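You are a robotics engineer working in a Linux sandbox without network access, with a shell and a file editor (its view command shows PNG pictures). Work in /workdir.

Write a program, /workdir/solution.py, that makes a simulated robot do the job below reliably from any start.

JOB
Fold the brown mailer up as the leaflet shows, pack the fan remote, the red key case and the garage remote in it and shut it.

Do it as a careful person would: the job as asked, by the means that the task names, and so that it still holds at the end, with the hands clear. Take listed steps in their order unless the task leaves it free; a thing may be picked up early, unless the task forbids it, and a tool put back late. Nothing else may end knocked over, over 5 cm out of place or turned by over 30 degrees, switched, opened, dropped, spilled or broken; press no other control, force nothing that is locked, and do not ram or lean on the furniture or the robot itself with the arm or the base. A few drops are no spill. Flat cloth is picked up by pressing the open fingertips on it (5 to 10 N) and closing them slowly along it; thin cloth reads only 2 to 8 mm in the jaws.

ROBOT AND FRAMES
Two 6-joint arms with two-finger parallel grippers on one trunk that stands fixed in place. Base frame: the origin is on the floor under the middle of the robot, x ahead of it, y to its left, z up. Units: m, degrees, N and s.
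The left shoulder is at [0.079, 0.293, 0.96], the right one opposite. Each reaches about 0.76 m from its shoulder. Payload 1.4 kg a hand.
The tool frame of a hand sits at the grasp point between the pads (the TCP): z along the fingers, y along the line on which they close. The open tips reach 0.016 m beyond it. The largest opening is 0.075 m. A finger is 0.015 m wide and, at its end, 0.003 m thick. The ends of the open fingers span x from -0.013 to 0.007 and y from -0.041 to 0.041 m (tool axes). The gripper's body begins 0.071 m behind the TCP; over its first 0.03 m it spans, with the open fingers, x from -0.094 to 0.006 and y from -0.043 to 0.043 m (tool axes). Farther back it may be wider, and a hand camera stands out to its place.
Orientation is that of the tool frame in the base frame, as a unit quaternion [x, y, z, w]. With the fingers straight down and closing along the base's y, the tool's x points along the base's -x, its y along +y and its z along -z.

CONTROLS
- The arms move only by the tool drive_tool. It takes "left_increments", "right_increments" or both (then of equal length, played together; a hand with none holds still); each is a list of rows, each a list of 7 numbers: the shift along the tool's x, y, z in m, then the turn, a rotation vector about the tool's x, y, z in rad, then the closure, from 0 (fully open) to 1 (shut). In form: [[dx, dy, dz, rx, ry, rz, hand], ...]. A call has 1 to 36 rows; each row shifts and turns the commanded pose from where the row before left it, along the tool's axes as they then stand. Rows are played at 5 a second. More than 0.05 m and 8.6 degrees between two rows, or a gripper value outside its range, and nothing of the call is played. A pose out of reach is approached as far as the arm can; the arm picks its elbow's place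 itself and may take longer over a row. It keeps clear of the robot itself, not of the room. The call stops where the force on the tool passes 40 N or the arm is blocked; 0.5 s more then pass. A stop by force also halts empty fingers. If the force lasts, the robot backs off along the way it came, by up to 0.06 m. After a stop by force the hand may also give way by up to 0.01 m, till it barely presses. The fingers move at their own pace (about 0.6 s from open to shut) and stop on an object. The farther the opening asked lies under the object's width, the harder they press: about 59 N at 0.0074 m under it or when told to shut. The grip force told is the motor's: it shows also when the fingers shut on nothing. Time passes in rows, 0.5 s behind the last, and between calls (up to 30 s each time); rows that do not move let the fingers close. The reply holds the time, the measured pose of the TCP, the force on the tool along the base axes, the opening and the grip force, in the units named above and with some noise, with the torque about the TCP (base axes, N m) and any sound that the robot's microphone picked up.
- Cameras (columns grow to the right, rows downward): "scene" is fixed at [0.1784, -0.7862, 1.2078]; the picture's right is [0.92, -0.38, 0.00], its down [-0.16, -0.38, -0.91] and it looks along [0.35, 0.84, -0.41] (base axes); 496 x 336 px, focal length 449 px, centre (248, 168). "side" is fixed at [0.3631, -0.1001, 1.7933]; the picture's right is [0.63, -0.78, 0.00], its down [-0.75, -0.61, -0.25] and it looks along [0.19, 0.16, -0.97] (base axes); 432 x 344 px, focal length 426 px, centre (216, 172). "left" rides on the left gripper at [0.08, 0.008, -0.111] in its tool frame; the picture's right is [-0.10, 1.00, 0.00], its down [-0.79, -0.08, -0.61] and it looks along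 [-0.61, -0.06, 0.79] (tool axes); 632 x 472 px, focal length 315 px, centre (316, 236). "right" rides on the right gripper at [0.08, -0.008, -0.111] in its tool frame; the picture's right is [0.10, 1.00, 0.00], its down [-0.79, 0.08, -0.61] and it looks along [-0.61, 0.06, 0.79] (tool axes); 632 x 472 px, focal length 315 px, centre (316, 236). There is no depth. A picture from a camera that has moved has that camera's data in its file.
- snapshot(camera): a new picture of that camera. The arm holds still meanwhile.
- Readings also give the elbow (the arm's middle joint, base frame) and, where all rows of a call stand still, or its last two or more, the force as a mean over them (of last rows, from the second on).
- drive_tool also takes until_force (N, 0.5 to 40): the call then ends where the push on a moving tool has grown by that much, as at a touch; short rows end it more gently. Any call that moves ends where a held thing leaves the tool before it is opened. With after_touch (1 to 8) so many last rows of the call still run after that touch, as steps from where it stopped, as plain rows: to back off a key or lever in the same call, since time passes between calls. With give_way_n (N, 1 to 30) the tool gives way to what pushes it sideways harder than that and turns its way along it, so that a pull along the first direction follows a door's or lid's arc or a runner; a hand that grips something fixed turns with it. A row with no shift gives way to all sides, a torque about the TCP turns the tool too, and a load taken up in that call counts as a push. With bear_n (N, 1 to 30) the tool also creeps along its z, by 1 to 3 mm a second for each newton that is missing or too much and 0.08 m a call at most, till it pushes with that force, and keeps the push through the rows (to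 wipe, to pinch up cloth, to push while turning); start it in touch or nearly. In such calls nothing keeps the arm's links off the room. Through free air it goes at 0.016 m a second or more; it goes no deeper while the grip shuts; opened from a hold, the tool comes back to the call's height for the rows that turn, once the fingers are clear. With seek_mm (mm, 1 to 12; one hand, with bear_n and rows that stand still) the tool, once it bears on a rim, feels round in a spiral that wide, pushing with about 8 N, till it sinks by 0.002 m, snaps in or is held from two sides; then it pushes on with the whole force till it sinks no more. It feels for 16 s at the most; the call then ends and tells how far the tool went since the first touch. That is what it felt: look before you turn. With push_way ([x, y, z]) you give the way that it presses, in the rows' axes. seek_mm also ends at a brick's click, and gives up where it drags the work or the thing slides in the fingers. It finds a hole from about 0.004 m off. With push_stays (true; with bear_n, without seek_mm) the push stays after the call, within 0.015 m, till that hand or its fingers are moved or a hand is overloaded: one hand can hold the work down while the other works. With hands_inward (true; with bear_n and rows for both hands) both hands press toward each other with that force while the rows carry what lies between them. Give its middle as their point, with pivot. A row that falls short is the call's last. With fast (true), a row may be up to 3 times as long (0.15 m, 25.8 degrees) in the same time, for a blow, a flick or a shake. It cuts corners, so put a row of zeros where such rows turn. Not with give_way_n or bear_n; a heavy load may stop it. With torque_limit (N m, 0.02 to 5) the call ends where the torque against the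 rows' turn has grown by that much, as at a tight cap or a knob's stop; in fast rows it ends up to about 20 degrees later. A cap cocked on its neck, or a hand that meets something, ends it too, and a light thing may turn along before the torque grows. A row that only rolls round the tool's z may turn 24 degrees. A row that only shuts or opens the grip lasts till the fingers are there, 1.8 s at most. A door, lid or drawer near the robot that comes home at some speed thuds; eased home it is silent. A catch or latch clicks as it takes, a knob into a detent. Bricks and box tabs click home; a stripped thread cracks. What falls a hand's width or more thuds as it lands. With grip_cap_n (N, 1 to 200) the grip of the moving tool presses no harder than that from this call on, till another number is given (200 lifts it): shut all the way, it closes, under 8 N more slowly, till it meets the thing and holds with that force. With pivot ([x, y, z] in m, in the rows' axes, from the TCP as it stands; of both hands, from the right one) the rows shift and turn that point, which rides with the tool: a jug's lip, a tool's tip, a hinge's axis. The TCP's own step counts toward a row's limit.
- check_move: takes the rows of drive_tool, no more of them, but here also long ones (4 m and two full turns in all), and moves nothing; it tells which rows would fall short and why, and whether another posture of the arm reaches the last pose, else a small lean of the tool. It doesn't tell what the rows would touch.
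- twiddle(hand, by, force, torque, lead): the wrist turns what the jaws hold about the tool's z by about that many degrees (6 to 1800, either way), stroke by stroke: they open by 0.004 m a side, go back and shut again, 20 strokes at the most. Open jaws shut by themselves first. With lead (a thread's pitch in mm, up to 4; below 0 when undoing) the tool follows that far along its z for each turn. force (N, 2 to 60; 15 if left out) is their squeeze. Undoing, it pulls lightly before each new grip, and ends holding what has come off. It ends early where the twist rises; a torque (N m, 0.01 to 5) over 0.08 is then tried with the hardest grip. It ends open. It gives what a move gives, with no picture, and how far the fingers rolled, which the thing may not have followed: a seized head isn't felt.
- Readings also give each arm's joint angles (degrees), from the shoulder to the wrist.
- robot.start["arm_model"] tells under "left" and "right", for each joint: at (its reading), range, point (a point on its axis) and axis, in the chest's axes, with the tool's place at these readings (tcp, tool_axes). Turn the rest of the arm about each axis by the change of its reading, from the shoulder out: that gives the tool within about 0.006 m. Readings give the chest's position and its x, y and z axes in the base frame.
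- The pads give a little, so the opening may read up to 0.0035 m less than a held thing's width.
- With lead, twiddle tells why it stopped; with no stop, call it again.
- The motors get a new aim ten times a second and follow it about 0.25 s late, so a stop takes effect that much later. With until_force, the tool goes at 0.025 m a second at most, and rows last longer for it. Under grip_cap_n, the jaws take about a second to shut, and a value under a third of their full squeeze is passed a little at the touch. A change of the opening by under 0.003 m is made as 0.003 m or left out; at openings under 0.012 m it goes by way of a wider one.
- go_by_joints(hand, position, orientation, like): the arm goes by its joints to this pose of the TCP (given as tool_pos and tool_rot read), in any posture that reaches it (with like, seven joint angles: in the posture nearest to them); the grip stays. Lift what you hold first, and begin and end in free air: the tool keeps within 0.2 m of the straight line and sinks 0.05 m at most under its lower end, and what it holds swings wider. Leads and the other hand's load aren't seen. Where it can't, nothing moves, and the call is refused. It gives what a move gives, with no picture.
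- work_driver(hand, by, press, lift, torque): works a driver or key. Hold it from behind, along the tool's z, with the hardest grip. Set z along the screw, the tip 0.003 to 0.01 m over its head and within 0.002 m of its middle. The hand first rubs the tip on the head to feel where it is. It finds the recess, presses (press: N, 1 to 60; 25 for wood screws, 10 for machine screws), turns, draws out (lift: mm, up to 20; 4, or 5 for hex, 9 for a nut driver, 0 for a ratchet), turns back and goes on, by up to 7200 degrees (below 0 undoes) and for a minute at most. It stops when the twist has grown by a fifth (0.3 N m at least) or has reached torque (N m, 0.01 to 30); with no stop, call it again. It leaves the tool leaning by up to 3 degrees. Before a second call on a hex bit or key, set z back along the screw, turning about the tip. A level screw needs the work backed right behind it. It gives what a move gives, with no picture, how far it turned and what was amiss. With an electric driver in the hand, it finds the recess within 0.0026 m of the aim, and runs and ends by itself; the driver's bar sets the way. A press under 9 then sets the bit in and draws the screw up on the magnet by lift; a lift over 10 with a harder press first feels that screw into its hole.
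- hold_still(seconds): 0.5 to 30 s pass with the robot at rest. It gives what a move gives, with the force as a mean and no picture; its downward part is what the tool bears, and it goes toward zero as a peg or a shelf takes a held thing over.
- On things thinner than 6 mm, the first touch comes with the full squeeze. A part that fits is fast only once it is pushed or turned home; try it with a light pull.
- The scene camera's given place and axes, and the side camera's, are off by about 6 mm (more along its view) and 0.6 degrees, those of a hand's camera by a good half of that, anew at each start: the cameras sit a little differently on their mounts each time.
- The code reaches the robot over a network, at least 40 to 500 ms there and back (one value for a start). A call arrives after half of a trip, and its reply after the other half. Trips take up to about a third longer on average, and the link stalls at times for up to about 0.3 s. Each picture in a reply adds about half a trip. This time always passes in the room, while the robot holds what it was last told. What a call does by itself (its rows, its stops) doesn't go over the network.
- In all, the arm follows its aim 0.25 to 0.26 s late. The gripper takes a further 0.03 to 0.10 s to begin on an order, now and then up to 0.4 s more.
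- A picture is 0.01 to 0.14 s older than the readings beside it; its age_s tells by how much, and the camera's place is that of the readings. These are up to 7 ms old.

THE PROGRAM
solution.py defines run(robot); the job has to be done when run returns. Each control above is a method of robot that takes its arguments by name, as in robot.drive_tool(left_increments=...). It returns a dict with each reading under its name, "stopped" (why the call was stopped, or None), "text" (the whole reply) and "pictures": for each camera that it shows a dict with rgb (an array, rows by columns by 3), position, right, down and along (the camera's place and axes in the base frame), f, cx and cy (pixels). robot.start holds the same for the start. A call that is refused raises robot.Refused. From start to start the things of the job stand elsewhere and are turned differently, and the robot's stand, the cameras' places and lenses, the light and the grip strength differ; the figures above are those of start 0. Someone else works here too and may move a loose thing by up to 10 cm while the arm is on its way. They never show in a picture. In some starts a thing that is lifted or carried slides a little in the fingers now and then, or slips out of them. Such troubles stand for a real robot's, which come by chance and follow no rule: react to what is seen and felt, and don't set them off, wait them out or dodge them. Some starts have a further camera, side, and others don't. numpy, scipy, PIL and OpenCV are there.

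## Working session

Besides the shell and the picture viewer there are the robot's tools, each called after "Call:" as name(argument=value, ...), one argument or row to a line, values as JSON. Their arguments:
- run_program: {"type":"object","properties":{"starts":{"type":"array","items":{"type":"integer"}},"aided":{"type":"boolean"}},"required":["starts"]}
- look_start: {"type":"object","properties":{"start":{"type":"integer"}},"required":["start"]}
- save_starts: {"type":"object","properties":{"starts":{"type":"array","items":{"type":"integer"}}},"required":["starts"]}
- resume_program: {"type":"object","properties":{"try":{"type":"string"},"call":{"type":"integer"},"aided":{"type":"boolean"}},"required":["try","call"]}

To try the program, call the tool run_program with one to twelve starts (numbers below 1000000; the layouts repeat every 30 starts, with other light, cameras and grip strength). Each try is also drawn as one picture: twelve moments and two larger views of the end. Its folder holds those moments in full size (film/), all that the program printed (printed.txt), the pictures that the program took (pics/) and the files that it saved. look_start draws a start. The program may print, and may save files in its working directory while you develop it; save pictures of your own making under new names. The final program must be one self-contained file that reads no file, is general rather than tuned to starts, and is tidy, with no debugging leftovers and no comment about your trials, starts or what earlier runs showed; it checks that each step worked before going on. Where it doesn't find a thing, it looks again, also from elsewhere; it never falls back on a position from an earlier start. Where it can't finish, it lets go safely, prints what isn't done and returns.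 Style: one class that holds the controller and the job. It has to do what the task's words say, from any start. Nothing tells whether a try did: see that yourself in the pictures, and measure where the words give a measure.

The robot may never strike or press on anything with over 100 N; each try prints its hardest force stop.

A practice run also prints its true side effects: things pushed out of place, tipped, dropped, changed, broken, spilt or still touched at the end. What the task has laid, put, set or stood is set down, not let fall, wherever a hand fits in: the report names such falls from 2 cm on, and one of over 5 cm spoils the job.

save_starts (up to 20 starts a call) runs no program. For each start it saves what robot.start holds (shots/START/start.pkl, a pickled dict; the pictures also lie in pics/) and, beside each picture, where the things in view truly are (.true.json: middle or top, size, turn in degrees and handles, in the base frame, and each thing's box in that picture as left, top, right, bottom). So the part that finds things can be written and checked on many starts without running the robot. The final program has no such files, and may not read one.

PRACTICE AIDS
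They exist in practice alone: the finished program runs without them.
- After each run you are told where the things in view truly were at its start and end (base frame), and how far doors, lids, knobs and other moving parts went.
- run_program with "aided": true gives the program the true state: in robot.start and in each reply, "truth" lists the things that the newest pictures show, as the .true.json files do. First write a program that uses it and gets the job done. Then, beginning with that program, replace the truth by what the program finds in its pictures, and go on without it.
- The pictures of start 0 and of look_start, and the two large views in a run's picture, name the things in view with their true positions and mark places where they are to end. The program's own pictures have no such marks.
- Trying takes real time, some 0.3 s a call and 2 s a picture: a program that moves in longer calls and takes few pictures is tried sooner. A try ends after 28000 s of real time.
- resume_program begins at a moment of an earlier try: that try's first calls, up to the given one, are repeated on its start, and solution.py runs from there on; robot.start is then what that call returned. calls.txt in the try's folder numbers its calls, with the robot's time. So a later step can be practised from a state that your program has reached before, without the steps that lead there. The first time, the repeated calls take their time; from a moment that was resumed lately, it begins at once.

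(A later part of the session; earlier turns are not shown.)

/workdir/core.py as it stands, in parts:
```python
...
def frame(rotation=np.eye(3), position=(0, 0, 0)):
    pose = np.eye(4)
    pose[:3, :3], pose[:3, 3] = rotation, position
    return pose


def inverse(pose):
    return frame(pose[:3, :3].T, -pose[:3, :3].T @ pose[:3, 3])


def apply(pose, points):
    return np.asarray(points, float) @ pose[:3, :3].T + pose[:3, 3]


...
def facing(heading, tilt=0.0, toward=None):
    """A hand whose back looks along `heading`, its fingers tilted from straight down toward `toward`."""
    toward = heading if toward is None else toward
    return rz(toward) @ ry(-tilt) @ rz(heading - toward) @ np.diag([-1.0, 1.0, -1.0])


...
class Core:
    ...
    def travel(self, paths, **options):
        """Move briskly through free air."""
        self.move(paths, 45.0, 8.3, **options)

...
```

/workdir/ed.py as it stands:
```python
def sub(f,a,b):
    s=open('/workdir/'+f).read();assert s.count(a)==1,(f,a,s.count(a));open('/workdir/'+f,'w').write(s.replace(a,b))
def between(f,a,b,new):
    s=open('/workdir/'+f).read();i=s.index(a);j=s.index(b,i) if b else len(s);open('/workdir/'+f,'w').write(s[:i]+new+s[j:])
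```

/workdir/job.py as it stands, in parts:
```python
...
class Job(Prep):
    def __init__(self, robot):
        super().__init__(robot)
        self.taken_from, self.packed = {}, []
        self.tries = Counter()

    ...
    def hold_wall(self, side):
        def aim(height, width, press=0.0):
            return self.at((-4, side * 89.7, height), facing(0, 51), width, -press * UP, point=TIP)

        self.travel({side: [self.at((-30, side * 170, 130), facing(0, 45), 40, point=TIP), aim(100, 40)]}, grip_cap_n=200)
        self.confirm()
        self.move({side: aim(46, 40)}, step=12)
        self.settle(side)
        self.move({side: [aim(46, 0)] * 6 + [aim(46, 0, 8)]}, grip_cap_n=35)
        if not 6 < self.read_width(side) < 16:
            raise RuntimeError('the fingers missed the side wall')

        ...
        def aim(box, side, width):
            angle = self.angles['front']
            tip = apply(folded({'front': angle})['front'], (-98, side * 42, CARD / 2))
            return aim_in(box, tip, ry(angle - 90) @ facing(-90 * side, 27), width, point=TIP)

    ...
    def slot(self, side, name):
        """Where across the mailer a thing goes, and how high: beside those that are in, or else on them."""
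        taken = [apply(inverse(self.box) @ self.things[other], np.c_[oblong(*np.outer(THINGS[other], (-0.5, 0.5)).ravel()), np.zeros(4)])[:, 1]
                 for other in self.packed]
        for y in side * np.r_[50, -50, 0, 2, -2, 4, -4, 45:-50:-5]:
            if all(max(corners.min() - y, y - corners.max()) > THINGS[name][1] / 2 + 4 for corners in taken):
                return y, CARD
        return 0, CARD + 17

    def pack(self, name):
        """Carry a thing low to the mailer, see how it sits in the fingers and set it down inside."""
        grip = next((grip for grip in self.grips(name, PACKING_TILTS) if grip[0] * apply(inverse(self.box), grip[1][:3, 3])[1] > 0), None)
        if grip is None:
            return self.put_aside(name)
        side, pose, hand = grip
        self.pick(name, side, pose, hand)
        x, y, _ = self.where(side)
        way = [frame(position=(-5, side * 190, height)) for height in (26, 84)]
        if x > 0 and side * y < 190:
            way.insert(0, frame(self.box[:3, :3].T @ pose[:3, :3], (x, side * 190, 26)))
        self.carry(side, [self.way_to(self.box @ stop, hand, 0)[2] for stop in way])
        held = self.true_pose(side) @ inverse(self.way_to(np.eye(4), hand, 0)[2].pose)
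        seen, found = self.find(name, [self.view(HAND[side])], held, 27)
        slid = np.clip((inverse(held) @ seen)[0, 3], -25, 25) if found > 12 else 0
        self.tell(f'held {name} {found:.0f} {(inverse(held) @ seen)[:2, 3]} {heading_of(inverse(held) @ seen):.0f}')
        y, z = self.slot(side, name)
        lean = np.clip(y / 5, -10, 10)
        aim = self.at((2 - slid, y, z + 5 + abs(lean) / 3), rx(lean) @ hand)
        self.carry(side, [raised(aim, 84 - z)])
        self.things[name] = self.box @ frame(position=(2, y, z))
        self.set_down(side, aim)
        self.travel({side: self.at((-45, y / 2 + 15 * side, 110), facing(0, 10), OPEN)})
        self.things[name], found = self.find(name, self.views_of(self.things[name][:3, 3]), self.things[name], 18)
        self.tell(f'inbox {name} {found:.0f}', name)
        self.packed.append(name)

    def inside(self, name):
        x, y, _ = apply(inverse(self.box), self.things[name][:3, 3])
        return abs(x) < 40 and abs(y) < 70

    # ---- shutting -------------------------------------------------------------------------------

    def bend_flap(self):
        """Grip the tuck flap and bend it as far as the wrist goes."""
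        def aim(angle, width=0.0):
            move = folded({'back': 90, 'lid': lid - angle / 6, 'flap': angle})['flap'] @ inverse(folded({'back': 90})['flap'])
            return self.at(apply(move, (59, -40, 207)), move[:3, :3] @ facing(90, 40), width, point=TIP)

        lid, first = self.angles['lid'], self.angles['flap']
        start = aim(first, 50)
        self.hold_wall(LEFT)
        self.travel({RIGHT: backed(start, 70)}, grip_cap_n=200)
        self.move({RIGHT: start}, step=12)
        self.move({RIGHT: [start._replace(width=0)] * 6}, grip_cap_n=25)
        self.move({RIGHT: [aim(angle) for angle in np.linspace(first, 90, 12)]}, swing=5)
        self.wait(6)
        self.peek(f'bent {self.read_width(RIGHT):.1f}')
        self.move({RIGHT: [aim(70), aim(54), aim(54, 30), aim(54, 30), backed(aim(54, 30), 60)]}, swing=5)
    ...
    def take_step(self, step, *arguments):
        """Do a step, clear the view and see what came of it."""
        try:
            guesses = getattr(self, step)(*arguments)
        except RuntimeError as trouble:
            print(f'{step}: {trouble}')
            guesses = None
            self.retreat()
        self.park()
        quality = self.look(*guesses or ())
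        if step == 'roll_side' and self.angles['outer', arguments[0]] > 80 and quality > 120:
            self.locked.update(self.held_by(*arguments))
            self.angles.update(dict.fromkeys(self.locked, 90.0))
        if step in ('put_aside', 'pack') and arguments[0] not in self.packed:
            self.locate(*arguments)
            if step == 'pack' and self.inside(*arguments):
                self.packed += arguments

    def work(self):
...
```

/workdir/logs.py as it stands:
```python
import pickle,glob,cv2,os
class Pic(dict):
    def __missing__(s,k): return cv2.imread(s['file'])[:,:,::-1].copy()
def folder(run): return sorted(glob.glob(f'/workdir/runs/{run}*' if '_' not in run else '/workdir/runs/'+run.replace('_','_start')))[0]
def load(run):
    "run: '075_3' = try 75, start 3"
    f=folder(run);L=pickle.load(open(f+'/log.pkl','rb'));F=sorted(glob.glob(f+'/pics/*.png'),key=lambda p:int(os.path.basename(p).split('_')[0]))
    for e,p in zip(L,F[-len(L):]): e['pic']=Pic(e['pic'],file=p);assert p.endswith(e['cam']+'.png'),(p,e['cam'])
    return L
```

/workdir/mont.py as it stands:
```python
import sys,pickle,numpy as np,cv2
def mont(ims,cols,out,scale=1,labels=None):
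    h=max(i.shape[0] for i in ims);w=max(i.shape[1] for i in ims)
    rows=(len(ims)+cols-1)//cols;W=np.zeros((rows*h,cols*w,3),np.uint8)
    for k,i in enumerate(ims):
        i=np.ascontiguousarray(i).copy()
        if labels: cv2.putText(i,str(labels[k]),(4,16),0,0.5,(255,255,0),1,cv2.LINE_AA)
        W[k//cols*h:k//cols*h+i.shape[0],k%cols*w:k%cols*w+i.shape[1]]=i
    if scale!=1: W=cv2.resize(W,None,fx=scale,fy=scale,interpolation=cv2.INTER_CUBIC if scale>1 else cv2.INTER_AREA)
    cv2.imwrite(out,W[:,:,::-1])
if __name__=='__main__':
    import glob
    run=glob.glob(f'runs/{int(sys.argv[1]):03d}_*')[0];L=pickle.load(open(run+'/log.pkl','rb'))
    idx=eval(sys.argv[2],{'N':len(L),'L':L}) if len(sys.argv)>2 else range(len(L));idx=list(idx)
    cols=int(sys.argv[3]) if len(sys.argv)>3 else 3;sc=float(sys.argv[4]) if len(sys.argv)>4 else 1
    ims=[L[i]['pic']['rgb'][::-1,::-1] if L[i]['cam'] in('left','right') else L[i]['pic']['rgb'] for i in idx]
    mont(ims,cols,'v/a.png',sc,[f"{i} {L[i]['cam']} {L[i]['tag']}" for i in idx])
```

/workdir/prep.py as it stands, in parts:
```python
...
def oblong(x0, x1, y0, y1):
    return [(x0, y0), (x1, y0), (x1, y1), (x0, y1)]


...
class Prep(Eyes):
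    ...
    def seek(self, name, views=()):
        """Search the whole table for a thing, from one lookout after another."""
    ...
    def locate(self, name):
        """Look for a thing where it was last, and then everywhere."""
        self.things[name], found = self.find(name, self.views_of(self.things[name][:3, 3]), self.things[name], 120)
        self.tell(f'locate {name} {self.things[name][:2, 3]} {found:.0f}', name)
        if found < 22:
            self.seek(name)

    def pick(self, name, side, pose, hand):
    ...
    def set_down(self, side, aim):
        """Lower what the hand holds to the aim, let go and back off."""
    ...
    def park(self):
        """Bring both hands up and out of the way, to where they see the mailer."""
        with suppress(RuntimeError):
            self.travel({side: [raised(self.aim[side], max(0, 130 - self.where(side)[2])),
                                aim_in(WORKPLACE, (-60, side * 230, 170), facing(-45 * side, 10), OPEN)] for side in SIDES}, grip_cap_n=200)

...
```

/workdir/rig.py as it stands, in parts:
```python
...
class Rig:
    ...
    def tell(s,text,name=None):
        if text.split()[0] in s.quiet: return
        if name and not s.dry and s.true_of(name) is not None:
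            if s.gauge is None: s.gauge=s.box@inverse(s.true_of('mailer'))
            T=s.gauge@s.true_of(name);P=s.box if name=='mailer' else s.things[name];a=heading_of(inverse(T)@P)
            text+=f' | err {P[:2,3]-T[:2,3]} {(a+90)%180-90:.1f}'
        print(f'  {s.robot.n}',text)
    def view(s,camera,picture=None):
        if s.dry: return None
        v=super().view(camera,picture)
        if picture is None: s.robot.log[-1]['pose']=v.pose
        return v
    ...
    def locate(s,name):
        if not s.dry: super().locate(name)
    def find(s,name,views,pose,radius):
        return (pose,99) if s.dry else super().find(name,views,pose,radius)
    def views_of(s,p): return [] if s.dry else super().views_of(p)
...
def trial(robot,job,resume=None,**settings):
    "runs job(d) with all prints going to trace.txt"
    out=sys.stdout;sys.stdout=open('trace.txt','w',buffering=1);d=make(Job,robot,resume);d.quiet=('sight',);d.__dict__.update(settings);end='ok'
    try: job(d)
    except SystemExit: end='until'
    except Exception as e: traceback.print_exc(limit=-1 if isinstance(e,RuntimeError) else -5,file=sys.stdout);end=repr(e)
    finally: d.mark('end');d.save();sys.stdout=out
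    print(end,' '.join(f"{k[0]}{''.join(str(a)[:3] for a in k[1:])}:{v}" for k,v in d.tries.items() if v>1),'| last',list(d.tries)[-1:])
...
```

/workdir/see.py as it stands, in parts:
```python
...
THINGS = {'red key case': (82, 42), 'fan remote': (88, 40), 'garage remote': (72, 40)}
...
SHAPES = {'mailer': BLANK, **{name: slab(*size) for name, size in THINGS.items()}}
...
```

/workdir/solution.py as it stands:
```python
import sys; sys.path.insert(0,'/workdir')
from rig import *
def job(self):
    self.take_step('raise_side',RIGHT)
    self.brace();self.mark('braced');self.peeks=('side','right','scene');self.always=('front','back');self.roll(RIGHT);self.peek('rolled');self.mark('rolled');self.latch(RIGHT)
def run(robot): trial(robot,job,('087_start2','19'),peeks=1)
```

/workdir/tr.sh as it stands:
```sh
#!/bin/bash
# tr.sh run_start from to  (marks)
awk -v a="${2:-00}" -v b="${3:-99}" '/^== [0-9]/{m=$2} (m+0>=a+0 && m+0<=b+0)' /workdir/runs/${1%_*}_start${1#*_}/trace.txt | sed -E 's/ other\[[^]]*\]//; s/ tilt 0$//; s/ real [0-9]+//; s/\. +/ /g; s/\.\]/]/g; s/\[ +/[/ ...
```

```bash
cd /workdir && W=170 ./tr.sh 076_23 21 30; cat runs/076_start23/printed.txt | tail -5; ls runs/076_start23/pics | tail -22 | tr '\n' ' '; cat zoom.py
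```

```text
== 21 pack red key case call 490
 495 hover red key case 47 0.3 -0.6 | err [0.3 -1.5] -1.0
 502 held red key case 30 [-3.1 -1.4] -1
 515 [226] t786 q311 [408 -20] -4 RT82(+8) RI98(-8) RW6 | err [1.2 -0.2] 0.8
 519 locate red key case [397.8 -73.4] 25 | err [3.4 -3.6] -1.6
== 22 pack fan remote call 519
 523 hover fan remote 44 2.2 -0.4 | err [2.9 0.7] -0.5
 529 held fan remote 26 [-0.7 -0 ] -0
 540 [238] t814 q311 [407 -18] -5 RT82(+8) RI98(-8) RW6 | err [0.9 -0.2] 0.6
 544 locate fan remote [380.7 25.5] 0 | err [-26.9 -9.7] -65.4
 549 seek fan remote [962.6 214.7] 1
 554 seek fan remote [942.8 212.1] 20
 559 seek fan remote [942.5 212.1] 30
Traceback (most recent call last):
 File "/workdir/job.py", line 484, in work
 self.take_step(*step)
 ~~~~~~~~~~~~~~^^^^^^^
 File "/workdir/rig.py", line 60, in take_step
 s.mark(f"{sum(s.tries.values()):02d}",step);super().take_step(*step)
 ~~~~~~~~~~~~~~~~~^^^^^^^
 File "/workdir/job.py", line 475, in take_step
 self.locate(*arguments)
 ~~~~~~~~~~~^^^^^^^^^^^^
 File "/workdir/rig.py", line 63, in locate
 if not s.dry: super().locate(name)
 ~~~~~~~~~~~~~~^^^^^^
 File "/workdir/prep.py", line 172, in locate
 self.seek(name)
 ~~~~~~~~~^^^^^^
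 File "/workdir/prep.py", line 131, in seek
 raise RuntimeError(f'the {name} was not found')
RuntimeError: the fan remote was not found
== end call 559
RuntimeError('the fan remote was not found') drag:2 lift_back:3 raise_back:3 lift_front:2 | last [('pack', 'fan remote')]
"zoom.py 075_3 '[idx]' cols half_mm '[dx,dy,dz]' ; half 0 = whole pictures"
import sys,cv2,numpy as np
from mont import mont
from logs import load
L=load(sys.argv[1]);idx=list(eval(sys.argv[2],{'N':len(L)}));cols=int(sys.argv[3]);half=float(sys.argv[4])/1000 if len(sys.argv)>4 else 0.15
off=np.array(eval(sys.argv[5]))/1000 if len(sys.argv)>5 else np.array([0,0,0.05]);ims=[]
for i in idx:
    p=L[i]['pic'];c=[t['centre'] for e in L[:i+1] for t in e['truth'] or [] if t['name']=='brown mailer']
    if half==0: im=cv2.resize(p['rgb'],(440,330),interpolation=cv2.INTER_AREA)
    else:
        X=np.array([*c[-1][:2],0.74])+off-np.array(p['position']);d=X@p['along'];u=np.array([X@p['right'],X@p['down']])/d*p['f']+[p['cx'],p['cy']];r=half/d*p['f']
        k=400/(2*r);im=cv2.warpAffine(p['rgb'],np.array([[k,0,200-k*u[0]],[0,k,165-k*u[1]]]),(400,330),flags=cv2.INTER_CUBIC)
    if L[i]['cam'] in('left','right'): im=im[::-1,::-1]
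    ims.append((255*(im/255.)**0.7).astype(np.uint8))
mont(ims,cols,'v/a.png',1,[f"{i} {L[i]['cam']}" for i in idx])ls: cannot access 'runs/076_start23/pics': No such file or directory
```

```bash
cd /workdir && cat logs.py; ls runs/076_start23 | head -50 | tr '\n' ' '; python zoom.py 076_23 "[238,239,240,241]" 2 120 "[0,0,40]"
```

```text
import pickle,glob,cv2,os
class Pic(dict):
    def __missing__(s,k): return cv2.imread(s['file'])[:,:,::-1].copy()
def folder(run): return sorted(glob.glob(f'/workdir/runs/{run}*' if '_' not in run else '/workdir/runs/'+run.replace('_','_start')))[0]
def load(run):
    "run: '075_3' = try 75, start 3"
    f=folder(run);L=pickle.load(open(f+'/log.pkl','rb'));F=sorted(glob.glob(f+'/pics/*.png'),key=lambda p:int(os.path.basename(p).split('_')[0]))
    for e,p in zip(L,F[-len(L):]): e['pic']=Pic(e['pic'],file=p);assert p.endswith(e['cam']+'.png'),(p,e['cam'])
    return L
calls.txt film.png log.pkl mark_01.pkl mark_02.pkl mark_03.pkl mark_04.pkl mark_05.pkl mark_06.pkl mark_07.pkl mark_08.pkl mark_09.pkl mark_10.pkl mark_11.pkl mark_12.pkl mark_13.pkl mark_14.pkl mark_15.pkl mark_16.pkl mark_17.pkl mark_18.pkl mark_19.pkl mark_20.pkl mark_21.pkl mark_22.pkl mark_end.pkl printed.txt solution.py trace.txt Traceback (most recent call last):
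  File "/workdir/zoom.py", line 12, in <module>
    k=400/(2*r);im=cv2.warpAffine(p['rgb'],np.array([[k,0,200-k*u[0]],[0,k,165-k*u[1]]]),(400,330),flags=cv2.INTER_CUBIC)
                                  ~^^^^^^^
KeyError: 'rgb'
```

View /workdir/v/a.png

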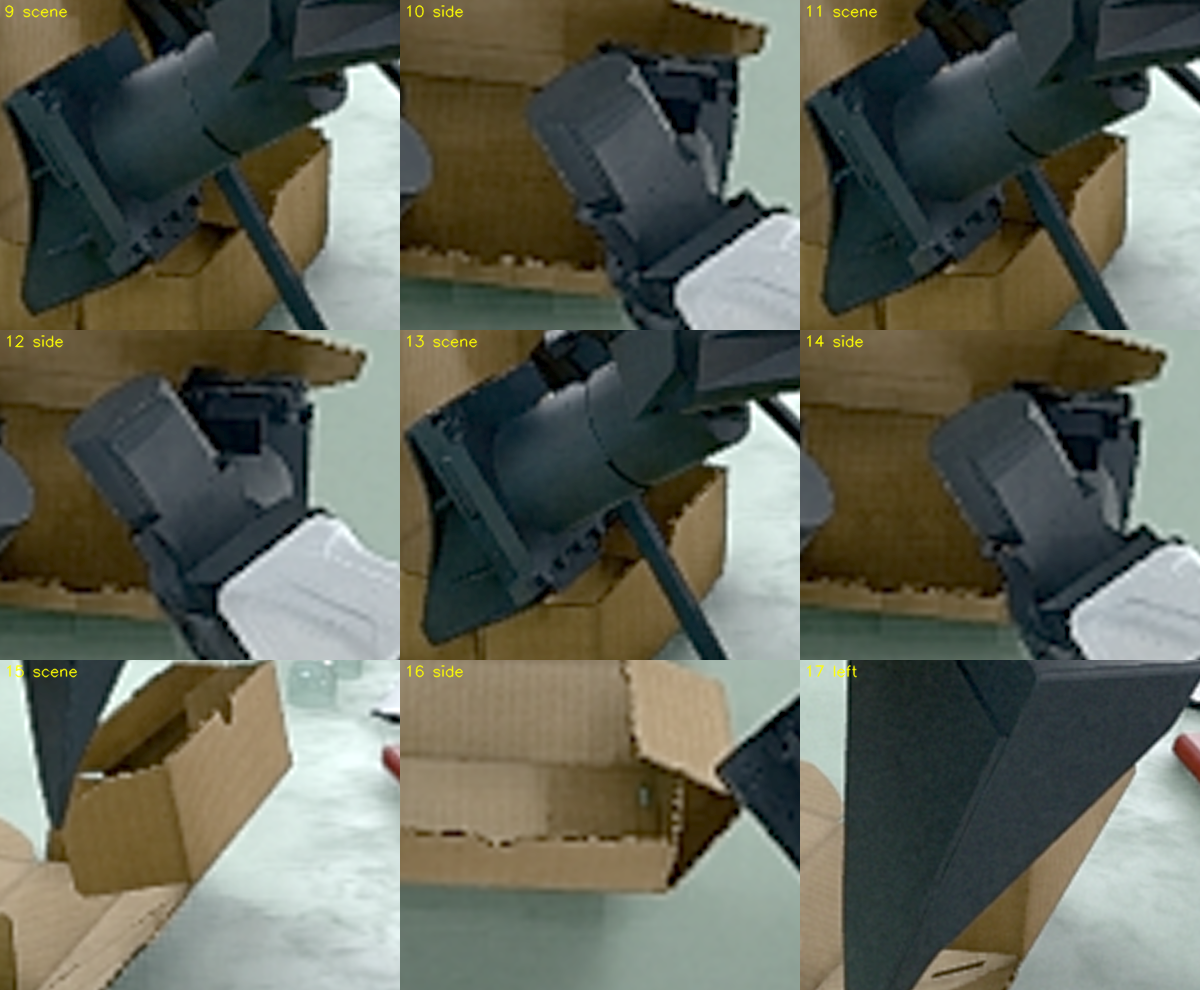

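```bash
cd /workdir && grep "^==" runs/087_start2/trace.txt | cut -c1-70; grep "^==" runs/087_start1/trace.txt | cut -c1-70; cat ed.py; cat t_one.py; cat t_dry2.py
```

```text
== 01 put_aside red key case call 37 t 36.4 real 41
== 02 put_aside garage remote call 59 t 64.1 real 67
== 03 drag call 82 t 90.6 real 93
== 04 drag call 94 t 108.4 real 117
== 05 lift_back call 105 t 121.7 real 132
== 06 lift_back call 126 t 150.9 real 165
== 07 lift_back call 149 t 186.2 real 204
== 08 lift_back call 172 t 221.3 real 244
== 09 raise_back call 194 t 251.9 real 278
== 10 lift_front call 216 t 296.2 real 333
== 11 lift_front call 239 t 331.7 real 372
== 12 lift_front call 262 t 366.9 real 410
== 13 raise_front call 285 t 403.4 real 451
== 14 fold_ears 1 call 305 t 438.0 real 492
== 15 fold_ears -1 call 329 t 485.1 real 545
== 16 lift_side -1 call 353 t 532.0 real 598
== 17 shift call 374 t 567.1 real 637
== 18 lift_side -1 call 394 t 591.3 real 673
== 19 raise_side -1 call 416 t 625.9 real 709
== 20 roll_side -1 call 439 t 663.4 real 751
== 21 roll_side -1 call 486 t 742.8 real 906
== 22 shift call 521 t 806.5 real 1017
== 23 fold_ears 1 call 541 t 837.3 real 1056
== 24 raise_side -1 call 560 t 868.9 real 1091
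== 25 raise_side -1 call 583 t 906.6 real 1131
== 26 raise_side -1 call 606 t 944.9 real 1175
== 27 raise_side -1 call 627 t 981.1 real 1215
== 28 raise_side -1 call 650 t 1019.7 real 1259
== 29 raise_side -1 call 672 t 1056.8 real 1301
== 30 raise_side -1 call 695 t 1095.2 real 1344
== end call 718 t 1133.8 real 1386
== 01 put_aside garage remote call 37 t 40.0 real 43
== 02 drag call 58 t 69.2 real 70
== 03 lift_back call 69 t 87.3 real 93
== 04 lift_back call 91 t 124.7 real 128
== 05 lift_back call 113 t 162.2 real 166
== 06 lift_back call 136 t 197.4 real 205
== 07 raise_back call 156 t 232.2 real 245
== 08 lift_front call 177 t 278.0 real 302
== 09 lift_front call 198 t 314.1 real 339
== 10 lift_front call 221 t 351.9 real 379
== 11 raise_front call 243 t 389.6 real 420
== 12 fold_ears 1 call 263 t 426.9 real 463
== 13 fold_ears -1 call 287 t 476.4 real 518
== 14 lift_side -1 call 311 t 526.7 real 570
== 15 lift_side -1 call 333 t 565.3 real 610
== 16 shift call 355 t 599.0 real 645
== 17 raise_side -1 call 372 t 622.2 real 671
== 18 roll_side -1 call 395 t 662.0 real 715
== 19 roll_side -1 call 443 t 749.9 real 874
== 20 shift call 479 t 820.1 real 1002
== 21 fold_ears 1 call 497 t 851.7 real 1035
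== 22 roll_side -1 call 516 t 886.3 real 1073
== 23 roll_side -1 call 561 t 971.7 real 1244
== 24 lift_side 1 call 608 t 1065.2 real 1407
== 25 lift_side 1 call 628 t 1103.4 real 1447
== 26 shift call 648 t 1138.5 real 1486
== 27 raise_side 1 call 664 t 1160.2 real 1512
== 28 raise_side 1 call 691 t 1205.2 real 1569
== 29 raise_side 1 call 714 t 1246.5 real 1617
== 30 raise_side 1 call 739 t 1290.2 real 1671
== 31 raise_side 1 call 762 t 1331.8 real 1721
== 32 raise_side 1 call 786 t 1374.8 real 1773
== 33 raise_side 1 call 811 t 1419.0 real 1828
== 34 raise_side 1 call 836 t 1463.0 real 1880
== end call 861 t 1506.7 real 1933
def sub(f,a,b):
    s=open('/workdir/'+f).read();assert s.count(a)==1,(f,a,s.count(a));open('/workdir/'+f,'w').write(s.replace(a,b))
def between(f,a,b,new):
    s=open('/workdir/'+f).read();i=s.index(a);j=s.index(b,i) if b else len(s);open('/workdir/'+f,'w').write(s[:i]+new+s[j:])
"t_one.py step 'angles' '[(x0,y0,yaw)]' [touch]"
from t_dry2 import *
for p in eval(sys.argv[3]):
    d=dry_job(*p,sys.argv[4] if len(sys.argv)>4 else True);d.quiet=('.',);d.angles.update(eval(sys.argv[2]));print(p);eval('d.'+sys.argv[1])
from rig import *
import io,contextlib
def dry_job(x0=385,y0=-15,yaw=0,mode=True,things=None):
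    d=make(Job,Fake(3),dry=mode);d.site=d.box=frame(rz(yaw),(x0,y0,TABLE));d.site=d.box.copy();d.bare=(GRID[...,0]>250)&(GRID[...,0]<720)&(np.abs(GRID[...,1])<440)
    d.things=things or {'red key case':frame(rz(20),(480,-300,TABLE)),'fan remote':frame(rz(-37),(500,250,TABLE)),'garage remote':frame(rz(0),(420,350,TABLE))}
    d.in_the_way=lambda:[]
    d.park();return d
if __name__=='__main__':
    d=dry_job(*eval(sys.argv[1]));d.quiet=('.',);d.work()
```

```bash
cd /workdir && for d in runs/075_* runs/076_* runs/074_*; do echo $d $(stat -c %y $d/mark_01.pkl $d/mark_end.pkl $d/calls.txt $d/solution.py 2>/dev/null | cut -c12-19 | tr '\n' ' ') $(grep "== end" $d/trace.txt $d/printed.txt 2>/dev/null | cut -d: -f2); done
```

```text
runs/075_start0 06:03:24 06:07:27 00:00:00 06:02:26 == end call 194 t 244.4 real 298
runs/075_start14 06:03:43 06:08:50 00:00:00 06:02:47 == end call 234 t 331.1 real 363
runs/075_start18 06:03:23 06:09:23 00:00:00 06:02:27 == end call 246 t 330.6 real 414
runs/075_start23 06:03:57 06:05:09 00:00:00 06:02:48 == end call 113 t 94.8 real 140
runs/075_start3 06:03:26 06:07:12 00:00:00 06:02:27 == end call 174 t 238.3 real 284
runs/075_start7 06:03:30 06:07:20 00:00:00 06:02:27 == end call 154 t 246.8 real 292
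runs/076_start23 06:17:03 06:33:03 00:00:00 06:16:01 == end call 559 t 826.5 real 1021
runs/076_start3 06:16:53 06:25:43 00:00:00 06:16:01 == end call 330 t 564.0 real 581
runs/076_start7 06:16:57 06:24:17 00:00:00 06:16:00 == end call 258 t 507.2 real 496
runs/074_start0 05:42:38 00:00:00 05:39:39
runs/074_start13 00:00:00 05:39:39
runs/074_start14 00:00:00 05:39:39
runs/074_start23 00:00:00 05:39:39
```

```bash
cd /workdir && cat > /tmp/e.py <<'EOF'
import sys; sys.path.insert(0,'/workdir')
from ed import *
between('job.py',"""        self.things[name] = self.box @ frame(position=(2, y, z))
        self.set_down(side, aim)""","""    # ---- shutting""",'''        self.set_down(side, aim)
        self.things[name] = self.box @ frame(position=(2, y, z))

    def inside(self, pose):
        x, y, _ = apply(inverse(self.box), pose[:3, 3])
        return abs(x) < 45 and abs(y) < 75

    def check_packed(self, name):
        """Look into the mailer for a thing and, if it does not show there, over the table."""
        put = self.inside(self.things[name])
        guess = self.things[name] if put else self.box @ frame(position=CARD * UP)
        y = apply(inverse(self.box), guess[:3, 3])[1]
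        side = LEFT if y > 0 else RIGHT
        with suppress(RuntimeError):
            self.travel({side: self.at((-40, y / 2 + 15 * side, 110), facing(0, 5), OPEN)})
        pose, found = self.find(name, [self.view(HAND[side])], guess, 18 if put else 63)
        self.tell(f'inbox {name} {found:.0f} {apply(inverse(self.box), pose[:3, 3])}', name)
        self.park()
        if found > 12 and self.inside(pose):
            self.things[name] = pose
        else:
            with suppress(*[RuntimeError] * put):
                self.locate(name)
        if self.inside(self.things[name]):
            self.packed[name] = inverse(self.box) @ self.things[name]

''')
sub('job.py',"""        if step in ('put_aside', 'pack') and arguments[0] not in self.packed:
            self.locate(*arguments)
            if step == 'pack' and self.inside(*arguments):
                self.packed += arguments
""","""        if step == 'put_aside':
            self.locate(*arguments)
        if step == 'pack':
            self.check_packed(*arguments)
""")
sub('job.py',"self.taken_from, self.packed = {}, []","self.taken_from, self.packed = {}, {}")
sub('job.py',"""        taken = [apply(inverse(self.box) @ self.things[other], np.c_[oblong(*np.outer(THINGS[other], (-0.5, 0.5)).ravel()), np.zeros(4)])[:, 1]
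                 for other in self.packed]""","""        taken = [apply(pose, SHAPES[other].points)[:, 1] for other, pose in self.packed.items()]""")
sub('job.py',"return abs(x) < 45 and abs(y) < 75","return bool(abs(x) < 45 and abs(y) < 75)")
sub('job.py',"[aim(46, 0, 8)]}, grip_cap_n=35)","[aim(46, 0, 8)]}, grip_cap_n=22)")
sub('prep.py',"""        self.things[name], found = self.find(name, self.views_of(self.things[name][:3, 3]), self.things[name], 120)
        self.tell(f'locate {name} {self.things[name][:2, 3]} {found:.0f}', name)
        if found < 22:
            self.seek(name)
""","""        last = frame(self.things[name][:3, :3], (*self.things[name][:2, 3], TABLE))
        pose, found = self.find(name, self.views_of(last[:3, 3]), last, 120)
        if found < 22:
            return self.seek(name)
        self.things[name] = pose
        self.tell(f'locate {name} {pose[:2, 3]} {found:.0f}', name)
""")
EOF
python /tmp/e.py && cat > dev_whole.py <<'EOF'
import sys; sys.path.insert(0,'/workdir')
from rig import *
def run(robot): trial(robot,whole,peeks=1,until=lambda d,step:d.tries[step]>=(7 if step[0][:4] in('lift','drag','shif') else 4))
EOF
cp dev_whole.py solution.py && python t_dry2.py "(400,-15,0)" 2>&1 | tail -40
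```

```text
== 01 lift_back call 1 t 0.0 real 0
== 02 raise_back call 12 t 0.0 real 0
== 03 lift_front call 23 t 0.0 real 1
  WARN 34 UNREACH -9 ('right', array([ 37.,  45.,  65.,  88.,  73., -55.]))
== 04 raise_front call 34 t 0.0 real 1
== 05 fold_ears 1 call 45 t 0.0 real 1
== 06 fold_ears -1 call 59 t 0.0 real 1
== 07 lift_side -1 call 73 t 0.0 real 2
== 08 raise_side -1 call 84 t 0.0 real 2
== 09 roll_side -1 call 94 t 0.0 real 2
== 10 lift_side 1 call 133 t 0.0 real 3
== 11 raise_side 1 call 144 t 0.0 real 3
== 12 roll_side 1 call 155 t 0.0 real 3
== 13 pack red key case call 191 t 0.0 real 4
  192 hover red key case 99 0.0 0.0
  197 held red key case 99 [0. 0.] 0
  204 inbox red key case 99 [  2. -50.   3.]
== 14 pack fan remote call 205 t 0.0 real 4
  206 hover fan remote 99 0.0 0.0
  211 held fan remote 99 [0. 0.] -0
  218 inbox fan remote 99 [ 2. 50.  3.]
== 15 pack garage remote call 219 t 0.0 real 5
  220 hover garage remote 99 0.0 0.0
  225 held garage remote 99 [0. 0.] 0
  232 inbox garage remote 99 [2. 0. 3.]
== 16 bend_flap call 233 t 0.0 real 5
== 17 crease_flap call 245 t 0.0 real 5
== 18 crease_wing -1 call 257 t 0.0 real 6
== 19 crease_wing 1 call 268 t 0.0 real 6
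== 20 shut_lid call 279 t 0.0 real 6
```

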